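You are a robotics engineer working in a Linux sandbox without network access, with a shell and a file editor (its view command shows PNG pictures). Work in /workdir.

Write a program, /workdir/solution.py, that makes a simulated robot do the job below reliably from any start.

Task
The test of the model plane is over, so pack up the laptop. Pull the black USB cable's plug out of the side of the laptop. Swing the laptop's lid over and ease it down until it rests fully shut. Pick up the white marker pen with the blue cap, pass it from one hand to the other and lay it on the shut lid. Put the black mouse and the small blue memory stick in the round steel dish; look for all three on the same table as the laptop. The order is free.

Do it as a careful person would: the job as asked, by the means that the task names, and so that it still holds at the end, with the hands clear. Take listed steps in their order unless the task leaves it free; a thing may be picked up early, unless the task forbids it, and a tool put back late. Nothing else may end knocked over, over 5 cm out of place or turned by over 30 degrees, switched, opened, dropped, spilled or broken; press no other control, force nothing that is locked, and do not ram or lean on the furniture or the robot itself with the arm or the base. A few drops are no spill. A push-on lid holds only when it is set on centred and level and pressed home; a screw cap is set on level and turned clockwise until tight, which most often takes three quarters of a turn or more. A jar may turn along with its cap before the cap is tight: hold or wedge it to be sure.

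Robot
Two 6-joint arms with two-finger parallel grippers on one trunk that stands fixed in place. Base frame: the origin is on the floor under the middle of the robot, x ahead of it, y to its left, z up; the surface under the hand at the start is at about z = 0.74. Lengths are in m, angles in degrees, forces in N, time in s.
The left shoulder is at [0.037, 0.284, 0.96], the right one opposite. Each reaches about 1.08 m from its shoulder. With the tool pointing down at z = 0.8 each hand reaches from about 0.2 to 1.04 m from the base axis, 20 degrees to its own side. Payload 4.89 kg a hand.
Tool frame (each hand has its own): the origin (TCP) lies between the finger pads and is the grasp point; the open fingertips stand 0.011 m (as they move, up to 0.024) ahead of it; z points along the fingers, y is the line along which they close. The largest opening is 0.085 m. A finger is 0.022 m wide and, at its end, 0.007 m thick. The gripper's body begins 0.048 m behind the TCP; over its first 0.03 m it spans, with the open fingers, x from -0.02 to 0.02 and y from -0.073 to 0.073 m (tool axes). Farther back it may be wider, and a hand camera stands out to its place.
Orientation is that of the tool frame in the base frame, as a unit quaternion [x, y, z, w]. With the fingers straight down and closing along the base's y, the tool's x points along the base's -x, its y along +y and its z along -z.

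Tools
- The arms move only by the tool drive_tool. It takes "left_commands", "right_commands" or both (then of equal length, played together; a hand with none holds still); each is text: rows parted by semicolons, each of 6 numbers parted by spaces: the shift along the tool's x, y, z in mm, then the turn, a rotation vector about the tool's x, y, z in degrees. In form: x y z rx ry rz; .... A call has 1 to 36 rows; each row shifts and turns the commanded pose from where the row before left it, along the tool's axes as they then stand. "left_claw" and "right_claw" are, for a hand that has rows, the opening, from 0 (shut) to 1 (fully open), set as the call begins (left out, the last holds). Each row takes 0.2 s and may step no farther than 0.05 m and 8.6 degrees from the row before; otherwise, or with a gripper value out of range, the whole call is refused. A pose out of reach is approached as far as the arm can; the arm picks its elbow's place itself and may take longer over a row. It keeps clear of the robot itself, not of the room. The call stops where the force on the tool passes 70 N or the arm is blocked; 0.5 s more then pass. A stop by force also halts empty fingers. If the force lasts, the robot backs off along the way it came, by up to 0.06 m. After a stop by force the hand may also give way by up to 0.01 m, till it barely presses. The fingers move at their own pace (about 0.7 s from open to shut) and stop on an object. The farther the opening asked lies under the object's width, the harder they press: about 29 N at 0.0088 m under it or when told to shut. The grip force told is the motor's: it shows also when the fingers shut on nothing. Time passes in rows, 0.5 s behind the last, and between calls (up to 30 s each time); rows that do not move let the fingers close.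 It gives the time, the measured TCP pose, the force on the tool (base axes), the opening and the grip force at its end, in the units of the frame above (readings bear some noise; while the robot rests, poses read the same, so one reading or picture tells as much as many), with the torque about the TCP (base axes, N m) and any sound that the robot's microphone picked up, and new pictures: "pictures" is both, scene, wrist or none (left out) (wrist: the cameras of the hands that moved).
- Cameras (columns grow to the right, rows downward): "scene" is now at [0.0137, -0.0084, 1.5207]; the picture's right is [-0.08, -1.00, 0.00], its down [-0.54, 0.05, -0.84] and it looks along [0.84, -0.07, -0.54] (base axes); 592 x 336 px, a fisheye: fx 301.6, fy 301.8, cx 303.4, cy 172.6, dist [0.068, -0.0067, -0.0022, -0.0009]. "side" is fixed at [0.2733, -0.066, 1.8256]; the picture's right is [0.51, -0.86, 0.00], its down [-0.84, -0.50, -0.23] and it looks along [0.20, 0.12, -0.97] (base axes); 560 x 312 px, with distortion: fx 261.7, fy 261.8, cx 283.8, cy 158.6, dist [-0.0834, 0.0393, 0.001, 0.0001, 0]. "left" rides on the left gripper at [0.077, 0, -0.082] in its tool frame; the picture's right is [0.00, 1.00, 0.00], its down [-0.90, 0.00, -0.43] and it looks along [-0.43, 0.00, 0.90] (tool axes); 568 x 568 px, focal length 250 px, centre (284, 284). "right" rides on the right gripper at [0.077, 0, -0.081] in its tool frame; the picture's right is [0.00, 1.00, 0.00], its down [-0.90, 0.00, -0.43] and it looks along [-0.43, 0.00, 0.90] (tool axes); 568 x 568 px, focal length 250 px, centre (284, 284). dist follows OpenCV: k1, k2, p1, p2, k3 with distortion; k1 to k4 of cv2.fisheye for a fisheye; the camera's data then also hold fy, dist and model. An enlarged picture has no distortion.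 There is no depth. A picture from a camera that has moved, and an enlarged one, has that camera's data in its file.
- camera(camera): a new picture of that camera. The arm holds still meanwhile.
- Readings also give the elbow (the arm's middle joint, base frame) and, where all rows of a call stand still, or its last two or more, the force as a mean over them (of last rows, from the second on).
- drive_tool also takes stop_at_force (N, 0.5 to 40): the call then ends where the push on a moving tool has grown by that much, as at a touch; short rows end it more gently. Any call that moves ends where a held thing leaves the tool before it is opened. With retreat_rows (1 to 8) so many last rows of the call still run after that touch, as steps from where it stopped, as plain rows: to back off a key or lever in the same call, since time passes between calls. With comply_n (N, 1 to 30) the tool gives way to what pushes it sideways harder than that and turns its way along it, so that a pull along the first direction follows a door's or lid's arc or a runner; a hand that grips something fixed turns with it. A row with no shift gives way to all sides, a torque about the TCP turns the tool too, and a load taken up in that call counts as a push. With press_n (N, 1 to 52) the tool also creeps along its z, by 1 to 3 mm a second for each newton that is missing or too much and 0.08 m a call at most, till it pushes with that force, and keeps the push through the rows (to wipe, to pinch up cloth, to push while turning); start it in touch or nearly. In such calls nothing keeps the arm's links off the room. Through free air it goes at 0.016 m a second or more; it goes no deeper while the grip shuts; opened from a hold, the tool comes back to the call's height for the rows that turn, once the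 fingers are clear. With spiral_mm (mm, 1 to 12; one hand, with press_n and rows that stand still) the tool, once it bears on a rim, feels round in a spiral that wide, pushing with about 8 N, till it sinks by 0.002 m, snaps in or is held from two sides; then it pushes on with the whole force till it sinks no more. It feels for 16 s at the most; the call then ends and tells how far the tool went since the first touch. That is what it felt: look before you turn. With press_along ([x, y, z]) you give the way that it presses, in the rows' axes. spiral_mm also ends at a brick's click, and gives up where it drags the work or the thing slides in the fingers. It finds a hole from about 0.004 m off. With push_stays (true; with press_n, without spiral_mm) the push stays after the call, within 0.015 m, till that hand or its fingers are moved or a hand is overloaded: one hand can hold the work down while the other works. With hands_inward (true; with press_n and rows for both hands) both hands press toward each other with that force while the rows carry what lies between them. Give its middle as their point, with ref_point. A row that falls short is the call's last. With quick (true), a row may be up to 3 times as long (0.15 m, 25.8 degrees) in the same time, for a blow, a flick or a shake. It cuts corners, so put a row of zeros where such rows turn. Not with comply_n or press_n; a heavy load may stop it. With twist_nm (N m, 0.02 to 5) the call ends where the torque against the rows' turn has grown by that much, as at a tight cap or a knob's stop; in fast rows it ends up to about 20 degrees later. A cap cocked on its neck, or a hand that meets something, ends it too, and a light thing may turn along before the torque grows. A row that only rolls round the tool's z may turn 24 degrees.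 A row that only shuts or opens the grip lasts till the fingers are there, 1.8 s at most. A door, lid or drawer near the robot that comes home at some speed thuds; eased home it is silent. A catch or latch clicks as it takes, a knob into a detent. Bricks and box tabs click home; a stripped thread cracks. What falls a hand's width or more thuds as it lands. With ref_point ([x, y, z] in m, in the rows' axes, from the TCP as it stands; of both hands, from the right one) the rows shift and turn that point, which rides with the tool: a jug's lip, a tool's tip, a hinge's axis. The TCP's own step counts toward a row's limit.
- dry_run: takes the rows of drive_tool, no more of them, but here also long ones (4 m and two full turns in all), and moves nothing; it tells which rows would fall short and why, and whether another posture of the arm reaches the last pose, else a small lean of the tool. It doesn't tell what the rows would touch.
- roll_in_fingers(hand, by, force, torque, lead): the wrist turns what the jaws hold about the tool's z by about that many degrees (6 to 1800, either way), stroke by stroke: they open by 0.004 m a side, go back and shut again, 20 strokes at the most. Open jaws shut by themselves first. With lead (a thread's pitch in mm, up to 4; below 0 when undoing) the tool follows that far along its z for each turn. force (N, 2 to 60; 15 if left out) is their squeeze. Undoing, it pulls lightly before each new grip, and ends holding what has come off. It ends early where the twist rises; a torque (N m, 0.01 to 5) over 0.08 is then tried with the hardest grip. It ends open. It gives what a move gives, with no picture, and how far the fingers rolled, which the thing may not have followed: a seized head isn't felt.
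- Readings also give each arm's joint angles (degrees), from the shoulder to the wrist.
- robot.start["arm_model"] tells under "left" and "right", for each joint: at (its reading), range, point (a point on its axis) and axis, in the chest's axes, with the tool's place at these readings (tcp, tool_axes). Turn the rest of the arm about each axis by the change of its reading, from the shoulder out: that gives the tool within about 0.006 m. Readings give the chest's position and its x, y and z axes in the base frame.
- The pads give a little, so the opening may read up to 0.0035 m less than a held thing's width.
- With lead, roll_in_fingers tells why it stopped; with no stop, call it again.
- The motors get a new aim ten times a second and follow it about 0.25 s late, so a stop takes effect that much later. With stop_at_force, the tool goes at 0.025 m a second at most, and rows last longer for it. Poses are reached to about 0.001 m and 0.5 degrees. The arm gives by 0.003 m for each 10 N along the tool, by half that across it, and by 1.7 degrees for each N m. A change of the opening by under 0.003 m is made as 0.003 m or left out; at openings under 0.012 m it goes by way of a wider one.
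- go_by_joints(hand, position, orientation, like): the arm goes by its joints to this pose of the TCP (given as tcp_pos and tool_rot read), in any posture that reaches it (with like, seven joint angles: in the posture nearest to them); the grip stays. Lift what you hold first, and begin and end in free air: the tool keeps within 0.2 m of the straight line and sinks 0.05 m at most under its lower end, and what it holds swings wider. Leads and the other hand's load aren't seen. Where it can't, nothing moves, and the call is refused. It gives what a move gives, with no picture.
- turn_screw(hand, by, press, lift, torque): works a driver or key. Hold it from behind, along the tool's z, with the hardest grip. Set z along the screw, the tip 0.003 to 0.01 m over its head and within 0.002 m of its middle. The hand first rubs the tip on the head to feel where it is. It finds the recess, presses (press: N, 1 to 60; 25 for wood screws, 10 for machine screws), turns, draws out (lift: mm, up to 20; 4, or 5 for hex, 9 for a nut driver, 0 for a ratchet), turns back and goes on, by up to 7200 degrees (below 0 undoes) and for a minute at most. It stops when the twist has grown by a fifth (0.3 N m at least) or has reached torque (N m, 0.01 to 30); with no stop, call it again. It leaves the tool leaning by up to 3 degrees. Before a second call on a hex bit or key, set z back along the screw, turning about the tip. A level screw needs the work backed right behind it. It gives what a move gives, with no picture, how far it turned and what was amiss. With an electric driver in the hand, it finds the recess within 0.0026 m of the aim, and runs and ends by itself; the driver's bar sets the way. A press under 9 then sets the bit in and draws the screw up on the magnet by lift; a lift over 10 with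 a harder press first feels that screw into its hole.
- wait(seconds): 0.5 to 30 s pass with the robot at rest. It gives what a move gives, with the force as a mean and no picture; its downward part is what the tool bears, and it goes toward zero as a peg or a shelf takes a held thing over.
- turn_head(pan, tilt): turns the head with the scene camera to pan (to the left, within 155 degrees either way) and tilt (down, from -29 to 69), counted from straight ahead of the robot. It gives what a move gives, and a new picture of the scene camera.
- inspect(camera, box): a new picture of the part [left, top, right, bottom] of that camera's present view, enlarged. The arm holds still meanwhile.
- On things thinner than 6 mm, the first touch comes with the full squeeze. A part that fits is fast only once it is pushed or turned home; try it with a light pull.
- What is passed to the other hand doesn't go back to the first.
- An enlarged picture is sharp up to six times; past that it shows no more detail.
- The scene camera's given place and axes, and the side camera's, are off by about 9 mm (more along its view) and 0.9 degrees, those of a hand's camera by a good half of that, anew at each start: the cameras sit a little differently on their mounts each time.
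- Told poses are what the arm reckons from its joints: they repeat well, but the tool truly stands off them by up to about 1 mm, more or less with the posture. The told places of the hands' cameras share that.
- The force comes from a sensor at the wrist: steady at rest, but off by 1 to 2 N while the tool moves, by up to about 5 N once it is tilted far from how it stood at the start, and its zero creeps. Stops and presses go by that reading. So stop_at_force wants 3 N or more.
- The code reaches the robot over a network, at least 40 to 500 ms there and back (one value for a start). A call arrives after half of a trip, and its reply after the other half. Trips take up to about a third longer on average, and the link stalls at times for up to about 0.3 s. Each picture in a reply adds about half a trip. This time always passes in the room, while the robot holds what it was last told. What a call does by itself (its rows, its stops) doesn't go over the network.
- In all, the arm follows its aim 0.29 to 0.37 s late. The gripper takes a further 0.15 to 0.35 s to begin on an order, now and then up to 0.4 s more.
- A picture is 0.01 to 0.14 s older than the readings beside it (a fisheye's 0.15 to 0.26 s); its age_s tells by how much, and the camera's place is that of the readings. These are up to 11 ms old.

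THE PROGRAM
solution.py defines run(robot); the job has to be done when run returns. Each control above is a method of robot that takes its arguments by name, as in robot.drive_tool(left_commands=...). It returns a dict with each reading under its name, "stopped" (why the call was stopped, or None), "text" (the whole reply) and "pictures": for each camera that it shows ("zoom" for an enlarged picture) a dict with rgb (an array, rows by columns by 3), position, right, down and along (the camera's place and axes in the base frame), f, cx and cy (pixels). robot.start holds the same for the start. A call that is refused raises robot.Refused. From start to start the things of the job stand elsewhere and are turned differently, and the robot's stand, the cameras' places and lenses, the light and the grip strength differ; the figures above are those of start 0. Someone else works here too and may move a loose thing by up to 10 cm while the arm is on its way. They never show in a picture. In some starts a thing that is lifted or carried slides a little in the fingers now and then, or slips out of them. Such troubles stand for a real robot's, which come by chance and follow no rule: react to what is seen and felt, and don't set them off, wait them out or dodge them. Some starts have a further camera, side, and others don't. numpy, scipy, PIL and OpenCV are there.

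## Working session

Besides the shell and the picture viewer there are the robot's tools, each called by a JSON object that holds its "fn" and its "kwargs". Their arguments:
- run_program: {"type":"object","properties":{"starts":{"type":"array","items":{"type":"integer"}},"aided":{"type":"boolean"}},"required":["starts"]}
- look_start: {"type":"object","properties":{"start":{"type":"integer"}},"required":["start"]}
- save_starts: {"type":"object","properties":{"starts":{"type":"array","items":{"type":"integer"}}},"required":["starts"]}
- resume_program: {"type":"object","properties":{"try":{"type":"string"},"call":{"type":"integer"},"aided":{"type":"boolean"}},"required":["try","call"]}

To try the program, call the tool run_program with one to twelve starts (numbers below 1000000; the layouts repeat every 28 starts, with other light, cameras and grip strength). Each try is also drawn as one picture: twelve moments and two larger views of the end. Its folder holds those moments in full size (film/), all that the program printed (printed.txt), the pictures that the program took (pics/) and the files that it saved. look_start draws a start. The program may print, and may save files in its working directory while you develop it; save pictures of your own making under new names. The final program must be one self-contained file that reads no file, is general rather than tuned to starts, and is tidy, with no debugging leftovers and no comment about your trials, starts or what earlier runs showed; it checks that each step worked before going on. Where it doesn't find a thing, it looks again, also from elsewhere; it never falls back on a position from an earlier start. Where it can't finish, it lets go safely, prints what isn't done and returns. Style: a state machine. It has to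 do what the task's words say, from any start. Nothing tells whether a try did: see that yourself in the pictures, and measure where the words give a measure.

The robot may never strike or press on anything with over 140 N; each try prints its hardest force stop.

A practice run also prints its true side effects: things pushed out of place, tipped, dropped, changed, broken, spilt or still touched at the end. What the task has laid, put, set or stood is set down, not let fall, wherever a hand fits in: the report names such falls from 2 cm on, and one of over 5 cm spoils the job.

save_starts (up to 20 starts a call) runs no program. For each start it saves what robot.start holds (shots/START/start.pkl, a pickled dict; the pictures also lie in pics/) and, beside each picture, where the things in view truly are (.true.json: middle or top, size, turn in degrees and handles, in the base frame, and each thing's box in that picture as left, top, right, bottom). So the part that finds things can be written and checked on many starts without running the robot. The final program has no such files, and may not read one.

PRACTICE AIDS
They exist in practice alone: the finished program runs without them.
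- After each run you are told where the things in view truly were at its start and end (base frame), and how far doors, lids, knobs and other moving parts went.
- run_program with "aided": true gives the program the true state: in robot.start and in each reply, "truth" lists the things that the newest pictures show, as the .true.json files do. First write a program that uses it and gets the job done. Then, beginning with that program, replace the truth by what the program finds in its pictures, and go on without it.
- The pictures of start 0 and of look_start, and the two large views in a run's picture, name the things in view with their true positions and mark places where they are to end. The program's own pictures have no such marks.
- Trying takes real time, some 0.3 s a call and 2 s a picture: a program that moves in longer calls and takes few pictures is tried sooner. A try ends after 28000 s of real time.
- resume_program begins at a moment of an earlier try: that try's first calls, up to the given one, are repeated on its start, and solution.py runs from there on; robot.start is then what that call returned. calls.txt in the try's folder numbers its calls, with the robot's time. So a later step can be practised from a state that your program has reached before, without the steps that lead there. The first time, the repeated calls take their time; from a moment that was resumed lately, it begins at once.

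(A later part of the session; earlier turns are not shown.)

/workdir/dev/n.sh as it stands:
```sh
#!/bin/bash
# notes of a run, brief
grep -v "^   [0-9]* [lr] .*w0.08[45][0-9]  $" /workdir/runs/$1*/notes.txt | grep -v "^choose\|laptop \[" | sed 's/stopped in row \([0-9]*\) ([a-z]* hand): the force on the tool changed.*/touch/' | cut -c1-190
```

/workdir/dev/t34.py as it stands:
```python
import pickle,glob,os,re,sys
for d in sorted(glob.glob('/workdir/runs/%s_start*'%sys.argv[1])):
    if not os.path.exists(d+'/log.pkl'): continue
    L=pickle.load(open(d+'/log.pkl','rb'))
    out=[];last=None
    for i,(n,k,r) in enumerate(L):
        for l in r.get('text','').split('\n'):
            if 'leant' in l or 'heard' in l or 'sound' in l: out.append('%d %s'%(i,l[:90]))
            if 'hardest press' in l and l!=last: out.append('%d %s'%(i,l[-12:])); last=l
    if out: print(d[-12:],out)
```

View /workdir/runs/022_start215/film.png

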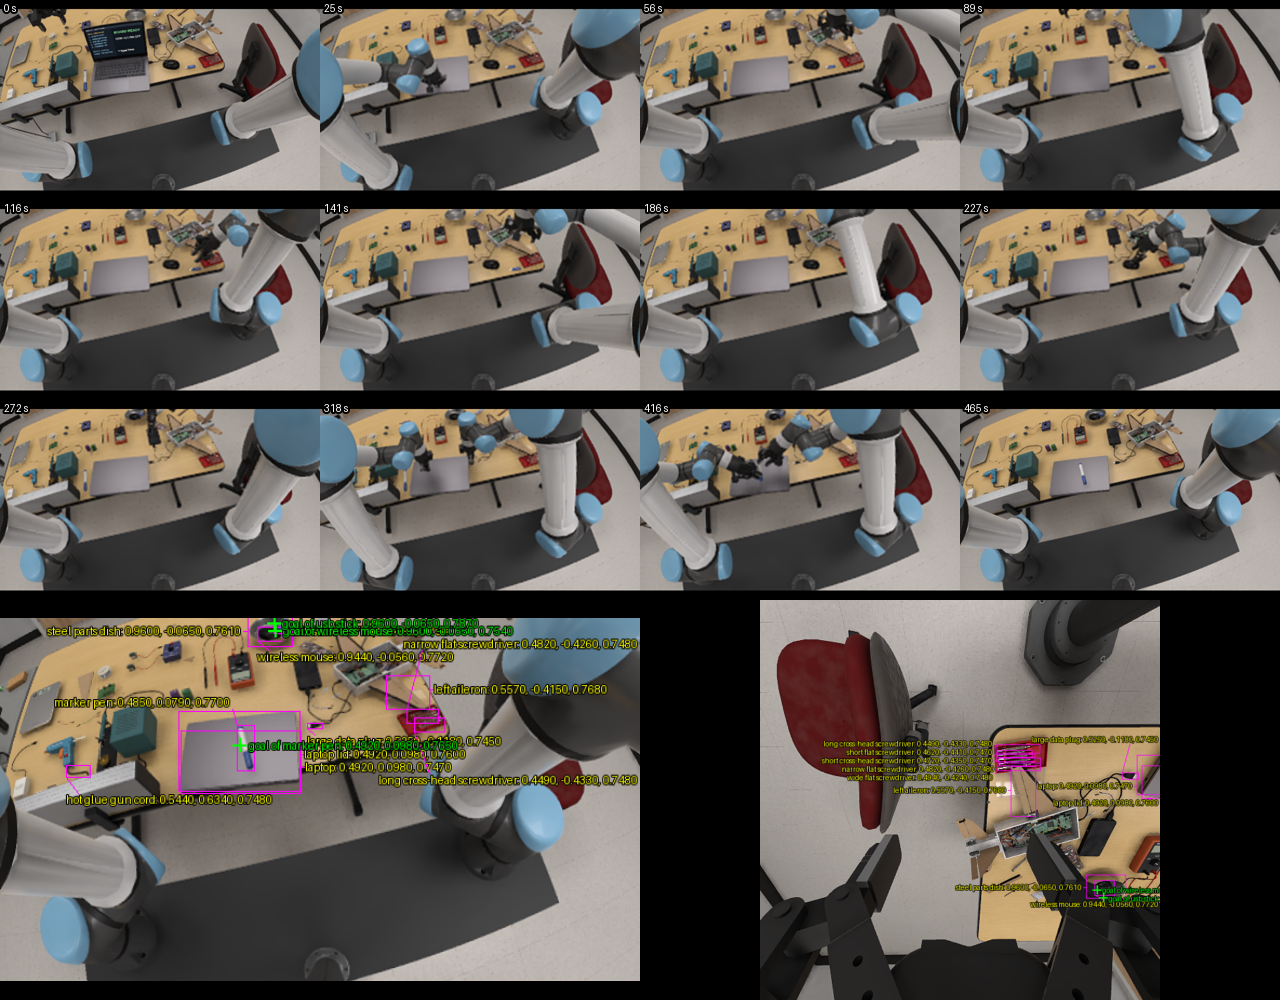

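{"fn": "run_program", "kwargs": {"starts": [220,222,224,225,226,227,228]}}

```text
start 220: the program ran to its end; ended at 470 s after 240 calls; force stops 0; side effects: none; picture: runs/023_start220/film.png
truly, at the start (base frame, m): large data plug middle [0.546, -0.091, 0.748], turned -2.0 degrees; laptop lid middle [0.627, 0.076, 0.859], turned to 108.1 degrees (shut 0.0, open 130.0); marker pen middle [0.407, 0.312, 0.749], turned 15.0 degrees; laptop middle [0.485, 0.082, 0.747], turned 88.0 degrees; wireless mouse middle [0.436, -0.191, 0.758], turned 69.0 degrees; dish top [0.964, -0.058, 0.754], turned -105.0 degrees; usb stick middle [0.4, -0.29, 0.744], turned 90.0 degrees; steel parts dish middle [0.964, -0.058, 0.761], turned -105.0 degrees; small data plug middle [0.612, -0.229, 0.754], turned -159.0 degrees; cross servo horn middle [0.57, -0.208, 0.742], turned 112.0 degrees; right mouse button middle [0.454, -0.172, 0.764], slid to -0.0 (shut 0.0, open 0.001); left aileron middle [0.507, -0.415, 0.768], turned to -0.0 degrees (shut 0.0, open 30.0); soldering station plug middle [0.422, 0.4, 0.818], turned 90.0 degrees; usb data cable middle [0.536, -0.179, 0.745]; servo power cable middle [0.521, -0.172, 0.747]; cross servo horn middle [0.599, -0.182, 0.742], turned 130.0 degrees
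truly, at the end (base frame, m): large data plug middle [0.544, -0.127, 0.745], turned -4.0 degrees; laptop lid middle [0.485, 0.082, 0.76], turned to -0.0 degrees (shut 0.0, open 130.0); marker pen middle [0.495, 0.081, 0.772], turned 5.0 degrees; laptop middle [0.485, 0.082, 0.747], turned 88.0 degrees; wireless mouse middle [0.951, -0.048, 0.772], turned -141.0 degrees; dish top [0.964, -0.058, 0.754], turned -105.0 degrees; usb stick middle [0.981, -0.093, 0.758], turned -142.0 degrees; steel parts dish middle [0.964, -0.058, 0.761], turned -105.0 degrees; soldering station plug middle [0.422, 0.4, 0.818], turned 90.0 degrees; hot glue gun cord middle [0.494, 0.634, 0.748]; soldering iron middle [0.615, 0.52, 0.785], turned -180.0 degrees; rudder middle [0.715, -0.541, 0.834], turned to 0.0 degrees (shut 0.0, open 30.0); left aileron middle [0.507, -0.415, 0.768], turned to -0.0 degrees (shut 0.0, open 30.0); short flat screwdriver middle [0.412, -0.441, 0.747], turned 98.0 degrees; short cross-head screwdriver middle [0.422, -0.435, 0.747], turned 98.0 degrees; narrow flat screwdriver middle [0.432, -0.426, 0.748], turned 98.0 degrees
truly, parts that move: laptop lid turns from 0 (shut) to 130 (open) degrees: 108.1 at the start, -0 to 108.1 on the way, -0 at the end; right mouse button slides from 0 (shut) to 1 (open) mm: -0 at the start, -0 to -0 on the way, -0 at the end; left aileron turns from 0 (shut) to 30 (open) degrees: -0 at the start, -0 to -0 on the way, -0 at the end; rudder turns from 0 (shut) to 30 (open) degrees: 0 at the start, 0 to 0 on the way, 0 at the end; left elevator turns from 0 (shut) to 30 (open) degrees: -0 at the start, -0 to -0 on the way, -0 at the end; multimeter dial turns from -60 (shut) to 60 (open) degrees: -60 at the start, -60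 to -60 on the way, -60 at the end; seven key slides from 0 (shut) to 1 (open) mm: -0 at the start, -0 to -0 on the way, -0 at the end; space key slides from 0 (shut) to 1 (open) mm: -0 at the start, -0 to -0 on the way, -0 at the end
GRASP: the marker no longer lies where it was
The laptop is packed up.

start 222: the program ran to its end; ended at 414 s after 211 calls; force stops 0; side effects: none; picture: runs/023_start222/film.png
truly, at the start (base frame, m): large data plug middle [0.613, -0.067, 0.748], turned 0.0 degrees; laptop lid middle [0.687, 0.103, 0.859], turned to 108.0 degrees (shut 0.0, open 130.0); marker pen middle [0.502, 0.483, 0.749], turned -74.0 degrees; laptop middle [0.545, 0.103, 0.747], turned 90.0 degrees; wireless mouse middle [0.486, -0.191, 0.758], turned 69.0 degrees; dish top [0.993, -0.064, 0.754], turned 6.0 degrees; usb stick middle [0.45, -0.29, 0.744], turned 90.0 degrees; steel parts dish middle [0.993, -0.064, 0.761], turned 6.0 degrees; soldering station plug middle [0.472, 0.4, 0.818], turned 90.0 degrees; ctrl key middle [0.535, 0.235, 0.756], slid to -0.0 (shut 0.0, open 0.001); fn key middle [0.535, 0.215, 0.756], slid to -0.0 (shut 0.0, open 0.001); right mouse button middle [0.504, -0.172, 0.764], slid to -0.0 (shut 0.0, open 0.001); shift key middle [0.556, 0.225, 0.756], slid to -0.0 (shut 0.0, open 0.001); menu key middle [0.535, 0.196, 0.756], slid to -0.0 (shut 0.0, open 0.001); caps key middle [0.575, 0.23, 0.756], slid to -0.0 (shut 0.0, open 0.001); small data plug middle [0.662, -0.229, 0.754], turned -159.0 degrees
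truly, at the end (base frame, m): large data plug middle [0.615, -0.101, 0.746], turned -7.0 degrees; laptop lid middle [0.545, 0.103, 0.76], turned to -0.0 degrees (shut 0.0, open 130.0); marker pen middle [0.551, 0.106, 0.772], turned 4.0 degrees; laptop middle [0.545, 0.103, 0.747], turned 90.0 degrees; wireless mouse middle [0.979, -0.054, 0.772], turned 37.0 degrees; dish top [0.993, -0.064, 0.754], turned 6.0 degrees; usb stick middle [1.01, -0.095, 0.758], turned 37.0 degrees; steel parts dish middle [0.993, -0.064, 0.761], turned 6.0 degrees; hot glue gun plug middle [0.472, 0.65, 0.818], turned 90.0 degrees; soldering station plug middle [0.472, 0.4, 0.818], turned 90.0 degrees; hot glue gun cord middle [0.544, 0.634, 0.748]; short flat screwdriver middle [0.462, -0.441, 0.747], turned 98.0 degrees; long cross-head screwdriver middle [0.449, -0.433, 0.748], turned 98.0 degrees; short cross-head screwdriver middle [0.472, -0.435, 0.747], turned 98.0 degrees; narrow flat screwdriver middle [0.482, -0.426, 0.748], turned 98.0 degrees; wide flat screwdriver middle [0.494, -0.424, 0.748], turned 98.0 degrees
truly, parts that move: laptop lid turns from 0 (shut) to 130 (open) degrees: 108 at the start, -0 to 108 on the way, -0 at the end; ctrl key slides from 0 (shut) to 1 (open) mm: -0 at the start, -0 to -0 on the way, -0 at the end; fn key slides from 0 (shut) to 1 (open) mm: -0 at the start, -0 to -0 on the way, -0 at the end; right mouse button slides from 0 (shut) to 1 (open) mm: -0 at the start, -0 to -0 on the way, -0 at the end; shift key slides from 0 (shut) to 1 (open) mm: -0 at the start, -0 to -0 on the way, -0 at the end; menu key slides from 0 (shut) to 1 (open) mm: -0 at the start, -0 to -0 on the way, -0 at the end; caps key slides from 0 (shut) to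 1 (open) mm: -0 at the start, -0 to -0 on the way, -0 at the end; letter z key slides from 0 (shut) to 1 (open) mm: -0 at the start, -0 to -0 on the way, -0 at the end
The laptop is packed up.

start 224: the program ran to its end; ended at 429 s after 212 calls; force stops 0; side effects: none; picture: runs/023_start224/film.png
truly, at the start (base frame, m): large data plug middle [0.53, -0.073, 0.748], turned -6.0 degrees; laptop lid middle [0.621, 0.089, 0.859], turned to 108.1 degrees (shut 0.0, open 130.0); marker pen middle [0.47, 0.3, 0.749], turned -180.0 degrees; laptop middle [0.48, 0.104, 0.747], turned 84.0 degrees; wireless mouse middle [0.436, -0.191, 0.758], turned 69.0 degrees; dish top [0.91, -0.065, 0.754], turned 90.0 degrees; usb stick middle [0.4, -0.29, 0.744], turned 90.0 degrees; steel parts dish middle [0.91, -0.065, 0.761], turned 90.0 degrees; letter a key middle [0.521, 0.2, 0.756], slid to -0.0 (shut 0.0, open 0.001); letter q key middle [0.54, 0.204, 0.756], slid to -0.0 (shut 0.0, open 0.001); letter s key middle [0.519, 0.181, 0.756], slid to -0.0 (shut 0.0, open 0.001); letter w key middle [0.538, 0.185, 0.756], slid to -0.0 (shut 0.0, open 0.001); letter z key middle [0.501, 0.193, 0.756], slid to -0.0 (shut 0.0, open 0.001); caps key middle [0.523, 0.226, 0.756], slid to -0.0 (shut 0.0, open 0.001); shift key middle [0.504, 0.224, 0.756], slid to -0.0 (shut 0.0, open 0.001); letter e key middle [0.536, 0.166, 0.756], slid to -0.0 (shut 0.0, open 0.001)
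truly, at the end (base frame, m): large data plug middle [0.523, -0.101, 0.744], turned -6.0 degrees; laptop lid middle [0.48, 0.104, 0.76], turned to -0.0 degrees (shut 0.0, open 130.0); marker pen middle [0.484, 0.096, 0.77], turned 175.0 degrees; laptop middle [0.48, 0.104, 0.747], turned 84.0 degrees; wireless mouse middle [0.895, -0.054, 0.772], turned -143.0 degrees; dish top [0.91, -0.065, 0.754], turned 90.0 degrees; usb stick middle [0.927, -0.097, 0.758], turned -142.0 degrees; steel parts dish middle [0.91, -0.065, 0.761], turned 90.0 degrees; soldering station plug middle [0.422, 0.4, 0.818], turned 90.0 degrees; hot glue gun cord middle [0.494, 0.634, 0.748]; soldering iron middle [0.615, 0.52, 0.785], turned -180.0 degrees; left aileron middle [0.507, -0.415, 0.768], turned to -0.0 degrees (shut 0.0, open 30.0); rudder middle [0.715, -0.541, 0.834], turned to 0.0 degrees (shut 0.0, open 30.0); short flat screwdriver middle [0.412, -0.441, 0.747], turned 98.0 degrees; short cross-head screwdriver middle [0.422, -0.435, 0.747], turned 98.0 degrees; narrow flat screwdriver middle [0.432, -0.426, 0.748], turned 98.0 degrees
truly, parts that move: laptop lid turns from 0 (shut) to 130 (open) degrees: 108.1 at the start, -0 to 108.1 on the way, -0 at the end; letter a key slides from 0 (shut) to 1 (open) mm: -0 at the start, -0 to -0 on the way, -0 at the end; letter q key slides from 0 (shut) to 1 (open) mm: -0 at the start, -0 to -0 on the way, -0 at the end; letter s key slides from 0 (shut) to 1 (open) mm: -0 at the start, -0 to -0 on the way, -0 at the end; letter w key slides from 0 (shut) to 1 (open) mm: -0 at the start, -0 to -0 on the way, -0 at the end; letter z key slides from 0 (shut) to 1 (open) mm: -0 at the start, -0 to -0 on the way, -0 at the end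; caps key slides from 0 (shut) to 1 (open) mm: -0 at the start, -0 to -0 on the way, -0 at the end; shift key slides from 0 (shut) to 1 (open) mm: -0 at the start, -0 to -0 on the way, -0 at the end
The laptop is packed up.

start 225: the program ran to its end; ended at 502 s after 246 calls; force stops 0; side effects: none; picture: runs/023_start225/film.png
truly, at the start (base frame, m): large data plug middle [0.514, -0.067, 0.748], turned 0.0 degrees; laptop lid middle [0.587, 0.104, 0.859], turned to 108.0 degrees (shut 0.0, open 130.0); marker pen middle [0.354, 0.308, 0.749], turned -161.0 degrees; laptop middle [0.445, 0.104, 0.747], turned 90.0 degrees; wireless mouse middle [0.386, -0.19, 0.758], turned 69.0 degrees; dish top [0.926, -0.055, 0.754], turned -170.0 degrees; usb stick middle [0.35, -0.29, 0.744], turned 90.0 degrees; steel parts dish middle [0.926, -0.055, 0.761], turned -170.0 degrees; soldering station middle [0.535, 0.4, 0.786], turned 90.0 degrees; soldering heat dial middle [0.602, 0.42, 0.788], turned to -100.0 degrees (shut -100.0, open 100.0); purple nine volt battery middle [0.65, 0.275, 0.764], turned 100.0 degrees; esc key middle [0.513, 0.238, 0.756], slid to -0.0 (shut 0.0, open 0.001); one key middle [0.513, 0.219, 0.756], slid to -0.0 (shut 0.0, open 0.001); tab key middle [0.494, 0.233, 0.756], slid to -0.0 (shut 0.0, open 0.001); two key middle [0.513, 0.2, 0.756], slid to -0.0 (shut 0.0, open 0.001); letter q key middle [0.494, 0.209, 0.756], slid to -0.0 (shut 0.0, open 0.001)
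truly, at the end (base frame, m): large data plug middle [0.514, -0.101, 0.746], turned -7.0 degrees; laptop lid middle [0.445, 0.104, 0.76], turned to -0.0 degrees (shut 0.0, open 130.0); marker pen middle [0.451, 0.1, 0.772], turned -175.0 degrees; laptop middle [0.445, 0.104, 0.747], turned 90.0 degrees; wireless mouse middle [0.912, -0.044, 0.772], turned -141.0 degrees; dish top [0.926, -0.055, 0.754], turned -170.0 degrees; usb stick middle [0.944, -0.086, 0.758], turned -140.0 degrees; steel parts dish middle [0.926, -0.055, 0.761], turned -170.0 degrees; hot glue gun plug middle [0.372, 0.65, 0.818], turned 90.0 degrees; soldering station plug middle [0.372, 0.4, 0.818], turned 90.0 degrees; rudder middle [0.666, -0.54, 0.834], turned to 0.0 degrees (shut 0.0, open 30.0); soldering iron middle [0.565, 0.52, 0.785], turned -180.0 degrees; hot glue gun cord middle [0.444, 0.634, 0.748]; left elevator middle [0.584, -0.571, 0.76], turned to -0.0 degrees (shut 0.0, open 30.0); soldering iron stand middle [0.54, 0.52, 0.77], turned 90.0 degrees; soldering station middle [0.535, 0.4, 0.786], turned 90.0 degrees
truly, parts that move: laptop lid turns from 0 (shut) to 130 (open) degrees: 108 at the start, -0 to 108 on the way, -0 at the end; soldering heat dial turns from -100 (shut) to 100 (open) degrees: -100 at the start, -100 to -100 on the way, -100 at the end; esc key slides from 0 (shut) to 1 (open) mm: -0 at the start, -0 to -0 on the way, -0 at the end; one key slides from 0 (shut) to 1 (open) mm: -0 at the start, -0 to -0 on the way, -0 at the end; tab key slides from 0 (shut) to 1 (open) mm: -0 at the start, -0 to -0 on the way, -0 at the end; two key slides from 0 (shut) to 1 (open) mm: -0 at the start, -0 to -0 on the way, -0 at the end; letter q key slides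 from 0 (shut) to 1 (open) mm: -0 at the start, -0 to -0 on the way, -0 at the end; rudder turns from 0 (shut) to 30 (open) degrees: 0 at the start, 0 to 0 on the way, 0 at the end
LIFT: the marker slipped out of the left hand
The laptop is packed up.

start 226: the program ran to its end; ended at 422 s after 211 calls; force stops 0; side effects: none; picture: runs/023_start226/film.png
truly, at the start (base frame, m): large data plug middle [0.564, -0.117, 0.748], turned 0.0 degrees; laptop lid middle [0.637, 0.054, 0.859], turned to 108.0 degrees (shut 0.0, open 130.0); marker pen middle [0.47, 0.25, 0.749], turned -180.0 degrees; laptop middle [0.495, 0.054, 0.747], turned 90.0 degrees; wireless mouse middle [0.436, -0.24, 0.758], turned 69.0 degrees; dish top [0.925, -0.108, 0.754], turned 177.0 degrees; usb stick middle [0.4, -0.34, 0.744], turned 90.0 degrees; steel parts dish middle [0.925, -0.108, 0.761], turned 177.0 degrees; soldering station plug middle [0.422, 0.35, 0.818], turned 90.0 degrees; soldering station middle [0.585, 0.35, 0.786], turned 90.0 degrees; caps key middle [0.525, 0.18, 0.756], slid to -0.0 (shut 0.0, open 0.001); tab key middle [0.544, 0.183, 0.756], slid to -0.0 (shut 0.0, open 0.001); shift key middle [0.506, 0.175, 0.756], slid to -0.0 (shut 0.0, open 0.001); ctrl key middle [0.485, 0.186, 0.756], slid to -0.0 (shut 0.0, open 0.001); esc key middle [0.563, 0.188, 0.756], slid to -0.0 (shut 0.0, open 0.001); fn key middle [0.485, 0.165, 0.756], slid to -0.0 (shut 0.0, open 0.001)
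truly, at the end (base frame, m): large data plug middle [0.565, -0.151, 0.746], turned -7.0 degrees; laptop lid middle [0.495, 0.054, 0.76], turned to -0.0 degrees (shut 0.0, open 130.0); marker pen middle [0.5, 0.047, 0.77], turned -172.0 degrees; laptop middle [0.495, 0.054, 0.747], turned 90.0 degrees; wireless mouse middle [0.914, -0.095, 0.772], turned -144.0 degrees; dish top [0.925, -0.108, 0.754], turned 177.0 degrees; usb stick middle [0.943, -0.14, 0.758], turned 36.0 degrees; steel parts dish middle [0.925, -0.108, 0.761], turned 177.0 degrees; hot glue gun plug middle [0.422, 0.6, 0.818], turned 90.0 degrees; left aileron middle [0.507, -0.465, 0.768], turned to -0.0 degrees (shut 0.0, open 30.0); hot glue gun cord middle [0.494, 0.585, 0.748]; soldering station plug middle [0.422, 0.35, 0.818], turned 90.0 degrees; short flat screwdriver middle [0.412, -0.491, 0.747], turned 98.0 degrees; short cross-head screwdriver middle [0.422, -0.485, 0.747], turned 98.0 degrees; wide flat screwdriver middle [0.444, -0.474, 0.748], turned 98.0 degrees; narrow flat screwdriver middle [0.432, -0.475, 0.748], turned 98.0 degrees
truly, parts that move: laptop lid turns from 0 (shut) to 130 (open) degrees: 108 at the start, -0 to 108 on the way, -0 at the end; caps key slides from 0 (shut) to 1 (open) mm: -0 at the start, -0 to -0 on the way, -0 at the end; tab key slides from 0 (shut) to 1 (open) mm: -0 at the start, -0 to -0 on the way, -0 at the end; shift key slides from 0 (shut) to 1 (open) mm: -0 at the start, -0 to -0 on the way, -0 at the end; ctrl key slides from 0 (shut) to 1 (open) mm: -0 at the start, -0 to -0 on the way, -0 at the end; esc key slides from 0 (shut) to 1 (open) mm: -0 at the start, -0 to -0 on the way, -0 at the end; fn key slides from 0 (shut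) to 1 (open) mm: -0 at the start, -0 to -0 on the way, -0 at the end; left aileron turns from 0 (shut) to 30 (open) degrees: -0 at the start, -0 to -0 on the way, -0 at the end
The laptop is packed up.

start 227: the program ran to its end; ended at 481 s after 215 calls; force stops 0; side effects: none; picture: runs/023_start227/film.png
truly, at the start (base frame, m): large data plug middle [0.547, -0.062, 0.748], turned -9.0 degrees; laptop lid middle [0.647, 0.094, 0.859], turned to 108.1 degrees (shut 0.0, open 130.0); marker pen middle [0.462, 0.323, 0.749], turned 7.0 degrees; laptop middle [0.507, 0.117, 0.747], turned 81.0 degrees; wireless mouse middle [0.486, -0.191, 0.758], turned 69.0 degrees; dish top [0.96, -0.065, 0.754], turned 90.0 degrees; usb stick middle [0.45, -0.29, 0.744], turned 90.0 degrees; steel parts dish middle [0.96, -0.065, 0.761], turned 90.0 degrees; soldering station plug middle [0.472, 0.4, 0.818], turned 90.0 degrees; tab key middle [0.576, 0.237, 0.756], slid to -0.0 (shut 0.0, open 0.001); esc key middle [0.596, 0.238, 0.756], slid to -0.0 (shut 0.0, open 0.001); one key middle [0.593, 0.219, 0.756], slid to -0.0 (shut 0.0, open 0.001); letter q key middle [0.572, 0.213, 0.756], slid to -0.0 (shut 0.0, open 0.001); caps key middle [0.557, 0.237, 0.756], slid to -0.0 (shut 0.0, open 0.001); two key middle [0.59, 0.201, 0.756], slid to -0.0 (shut 0.0, open 0.001); letter a key middle [0.553, 0.211, 0.756], slid to -0.0 (shut 0.0, open 0.001)
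truly, at the end (base frame, m): large data plug middle [0.542, -0.096, 0.744], turned -5.0 degrees; laptop lid middle [0.507, 0.117, 0.76], turned to -0.0 degrees (shut 0.0, open 130.0); marker pen middle [0.507, 0.106, 0.772], turned 3.0 degrees; laptop middle [0.507, 0.117, 0.747], turned 81.0 degrees; wireless mouse middle [0.945, -0.056, 0.772], turned 38.0 degrees; dish top [0.96, -0.065, 0.754], turned 90.0 degrees; usb stick middle [0.978, -0.095, 0.758], turned 37.0 degrees; steel parts dish middle [0.96, -0.065, 0.761], turned 90.0 degrees; short flat screwdriver middle [0.462, -0.441, 0.747], turned 98.0 degrees; long cross-head screwdriver middle [0.449, -0.433, 0.748], turned 98.0 degrees; short cross-head screwdriver middle [0.472, -0.435, 0.747], turned 98.0 degrees; narrow flat screwdriver middle [0.482, -0.426, 0.748], turned 98.0 degrees; wide flat screwdriver middle [0.494, -0.424, 0.748], turned 98.0 degrees; left aileron middle [0.557, -0.415, 0.768], turned to -0.0 degrees (shut 0.0, open 30.0); screwdriver case middle [0.469, -0.424, 0.747], turned 98.0 degrees; soldering iron middle [0.665, 0.52, 0.785], turned -180.0 degrees
truly, parts that move: laptop lid turns from 0 (shut) to 130 (open) degrees: 108.1 at the start, -0 to 108.1 on the way, -0 at the end; tab key slides from 0 (shut) to 1 (open) mm: -0 at the start, -0 to -0 on the way, -0 at the end; esc key slides from 0 (shut) to 1 (open) mm: -0 at the start, -0 to -0 on the way, -0 at the end; one key slides from 0 (shut) to 1 (open) mm: -0 at the start, -0 to -0 on the way, -0 at the end; letter q key slides from 0 (shut) to 1 (open) mm: -0 at the start, -0 to -0 on the way, -0 at the end; caps key slides from 0 (shut) to 1 (open) mm: -0 at the start, -0 to -0 on the way, -0 at the end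; two key slides from 0 (shut) to 1 (open) mm: -0 at the start, -0 to -0 on the way, -0 at the end; letter a key slides from 0 (shut) to 1 (open) mm: -0 at the start, -0 to -0 on the way, -0 at the end
The laptop is packed up.

start 228: the program ran to its end; ended at 491 s after 213 calls; force stops 0; side effects: usb stick was let fall 2 cm into its place; picture: runs/023_start228/film.png
truly, at the start (base frame, m): large data plug middle [0.563, -0.017, 0.748], turned 0.0 degrees; laptop lid middle [0.637, 0.153, 0.859], turned to 108.0 degrees (shut 0.0, open 130.0); marker pen middle [0.496, 0.359, 0.749], turned -173.0 degrees; laptop middle [0.495, 0.153, 0.747], turned 90.0 degrees; wireless mouse middle [0.436, -0.141, 0.758], turned 69.0 degrees; dish top [0.967, -0.018, 0.754], turned 174.0 degrees; usb stick middle [0.4, -0.24, 0.744], turned 90.0 degrees; steel parts dish middle [0.967, -0.018, 0.761], turned 174.0 degrees; right mouse button middle [0.454, -0.122, 0.764], slid to -0.0 (shut 0.0, open 0.001); mouse wheel middle [0.446, -0.116, 0.761], turned to -0.0 degrees (shut 0.0, open 360.0); small data plug middle [0.612, -0.179, 0.754], turned -159.0 degrees; left mouse button middle [0.435, -0.115, 0.764], slid to -0.0 (shut 0.0, open 0.001); servo power cable middle [0.521, -0.122, 0.746]; usb data cable middle [0.545, -0.116, 0.746]; cross servo horn middle [0.57, -0.158, 0.742], turned 112.0 degrees; white jumper wire middle [0.547, -0.1, 0.741]
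truly, at the end (base frame, m): large data plug middle [0.563, -0.051, 0.746], turned -7.0 degrees; laptop lid middle [0.495, 0.154, 0.76], turned to -0.0 degrees (shut 0.0, open 130.0); marker pen middle [0.503, 0.146, 0.77], turned -172.0 degrees; laptop middle [0.495, 0.154, 0.747], turned 90.0 degrees; wireless mouse middle [0.946, -0.005, 0.78], turned 52.0 degrees; dish top [0.967, -0.018, 0.754], turned 174.0 degrees; usb stick middle [0.965, -0.044, 0.763], turned -111.0 degrees; steel parts dish middle [0.967, -0.018, 0.761], turned 174.0 degrees; hot glue gun plug middle [0.422, 0.7, 0.818], turned 90.0 degrees; soldering station plug middle [0.422, 0.45, 0.818], turned 90.0 degrees; soldering station middle [0.585, 0.45, 0.786], turned 90.0 degrees; soldering iron middle [0.615, 0.57, 0.785], turned -180.0 degrees; hot glue gun cord middle [0.494, 0.684, 0.748]; soldering station cord middle [0.469, 0.445, 0.752]; soldering iron stand middle [0.59, 0.57, 0.77], turned 90.0 degrees; rudder middle [0.715, -0.491, 0.834], turned to 0.0 degrees (shut 0.0, open 30.0)
truly, parts that move: laptop lid turns from 0 (shut) to 130 (open) degrees: 108 at the start, -0 to 108 on the way, -0 at the end; right mouse button slides from 0 (shut) to 1 (open) mm: -0 at the start, -0 to -0 on the way, -0 at the end; mouse wheel turns from 0 (shut) to 360 (open) degrees: -0 at the start, -0 to -0 on the way, -0 at the end; left mouse button slides from 0 (shut) to 1 (open) mm: -0 at the start, -0 to -0 on the way, -0 at the end; letter d key slides from 0 (shut) to 1 (open) mm: -0 at the start, -0 to -0 on the way, -0 at the end; letter x key slides from 0 (shut) to 1 (open) mm: -0 at the start, -0 to -0 on the way, -0 at the end; letter c key slides from 0 (shut) to 1 (open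) mm: -0 at the start, -0 to -0 on the way, -0 at the end; letter s key slides from 0 (shut) to 1 (open) mm: -0 at the start, -0 to -0 on the way, -0 at the end
STOW: the memory stick slipped out of the right hand
The laptop is packed up.
```

```bash
cd /workdir/dev && ./n.sh 023_start228 | tail -60; python3 t34.py '023' | tail -30; ls ../runs/023_start228
```

```text
   104 r t240 p[0.9422, -0.0159, 0.8264] F[-0.1, -0.3, -2.7] w0.0569  
   106 r t244 p[0.9428, -0.015, 0.7958] F[0.0, -0.5, -1.4] w0.0566 G touch
   107 r t246 p[0.9428, -0.0149, 0.7958] F[0.1, -0.4, -1.4] w0.0651  
   108 r t248 p[0.9425, -0.0155, 0.8466] F[0.3, -0.7, -2.0] w0.0651  
verify call 108
   109 r t249 p[0.9426, -0.0152, 0.9607] F[0.2, -0.7, -1.3] w0.0651  
search call 111
  seen plug [ 0.5617 -0.0183  0.74  ] 89 s0.94
survey call 115
  seen plug [ 0.5625 -0.0172  0.74  ] 89 s0.95
grasp call 133
   134 r t306 p[0.5617, -0.0238, 0.8262] F[0.0, 0.0, -0.2] w0.0296  
  close look plug d[-1.5 -0. ] yaw1.0 s0.98/0.95
   136 r t310 p[0.5623, -0.0256, 0.7858] F[0.2, -0.2, 0.0] w0.0296 G 
   137 r t313 p[0.5623, -0.0257, 0.7654] F[0.2, -0.3, -0.7] w0.0296 G 
   138 r t314 p[0.5627, -0.0258, 0.7656] F[2.0, -0.6, 0.2] w0.0160  
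  grip (np.float64(-0.007), 0, 0, 0.03, 0.008)
pull call 138
   139 l t319 p[0.5249, 0.2134, 0.8012] F[0.1, -0.6, -0.6] w0.0000  
   140 l t321 p[0.5249, 0.2138, 0.7862] F[0.0, -0.3, 0.7] w0.0000 G touch
   141 l t324 p[0.5249, 0.2138, 0.7861] F[-3.0, 0.8, 10.3] w0.0000  
   142 ['heard: pop']
   142 r t327 p[0.5614, -0.0665, 0.766] F[-0.2, 0.9, -0.4] w0.0160 G 
   143 l t329 p[0.5251, 0.2137, 0.9559] F[-0.3, -1.3, -1.3] w0.0000  
   145 r t335 p[0.5616, -0.0664, 0.7658] F[0.7, 0.4, -0.2] w0.0250  
   146 r t337 p[0.561, -0.0664, 0.8152] F[0.2, -0.1, -0.7] w0.0250  
verify call 146
   147 r t339 p[0.5608, -0.0666, 0.9594] F[0.0, 0.0, -0.3] w0.0250  
search call 149
  seen marker [0.4954 0.3556 0.74  ] 186 s0.87
survey call 156
  seen marker [0.496  0.3574 0.74  ] 187 s0.92
grasp call 176
   177 l t409 p[0.4567, 0.353, 0.83] F[0.3, -0.4, 0.2] w0.0316  
  close look marker d[ 1.2 -0.8] yaw0.2 s0.91/0.92
   179 l t413 p[0.4552, 0.3532, 0.7895] F[0.1, -0.4, 0.2] w0.0316 G 
  close look marker d[ 1.5 -0.5] yaw-0.2 s0.93/0.92
   181 l t416 p[0.4552, 0.353, 0.7653] F[0.3, -0.9, 0.3] w0.0316 G 
   182 l t418 p[0.4551, 0.3529, 0.7653] F[0.7, -1.0, 0.6] w0.0199  
  grip (np.float64(-0.04), 0, 0, 0.032, 0.06)
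lift call 182
   183 l t420 p[0.455, 0.353, 0.7774] F[0.3, -0.2, -0.8] w0.0199  
   184 l t423 p[0.4598, 0.1453, 0.8075] F[0.1, -0.2, 0.2] w0.0199  
   185 l t425 p[0.4599, 0.1456, 0.8075] F[0.5, 0.3, 0.0] w0.0199  
hand_over call 185
   186 l t427 p[0.4603, 0.1629, 0.8192] F[0.5, -0.6, -0.4] w0.0199  
   189 r t435 p[0.5149, 0.1193, 0.8412] F[-0.3, -1.1, -0.4] w0.0402  
   190 r t438 p[0.515, 0.1399, 0.8204] F[0.0, -0.9, 0.0] w0.0402 G 
   191 r t440 p[0.515, 0.1398, 0.8204] F[0.1, -2.0, -0.1] w0.0168  
   192 l t442 p[0.4603, 0.1631, 0.8193] F[0.4, -0.4, -0.2] w0.0289  
   193 l t444 p[0.4599, 0.1976, 0.8547] F[1.1, -0.4, -0.1] w0.0289  
   194 l t445 p[0.4603, 0.1977, 0.9595] F[0.3, -0.3, -0.2] w0.0289  
lay call 195
   196 r t451 p[0.5158, 0.1526, 0.8134] F[0.2, -0.3, -0.2] w0.0164  
   197 r t454 p[0.5158, 0.1525, 0.7896] F[0.4, 0.1, 0.4] w0.0164 G touch
   198 r t456 p[0.5157, 0.1525, 0.7896] F[0.4, -0.1, 0.1] w0.0265  
   199 r t458 p[0.5159, 0.1526, 0.8396] F[0.2, -0.6, -0.2] w0.0265  
verify call 199
   200 r t460 p[0.5149, 0.1528, 0.9598] F[-0.3, 0.0, -0.7] w0.0265  
review call 202
023_start220 ['141 heard: pop']
023_start222 ['140 heard: pop']
023_start224 ['141 heard: pop']
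023_start225 ['141 heard: pop']
023_start226 ['140 heard: pop']
023_start227 ['140 heard: pop']
023_start228 ['142 heard: pop']
calls.txt
film
film.png
log.pkl
notes.txt
pics
printed.txt
solution.py
```

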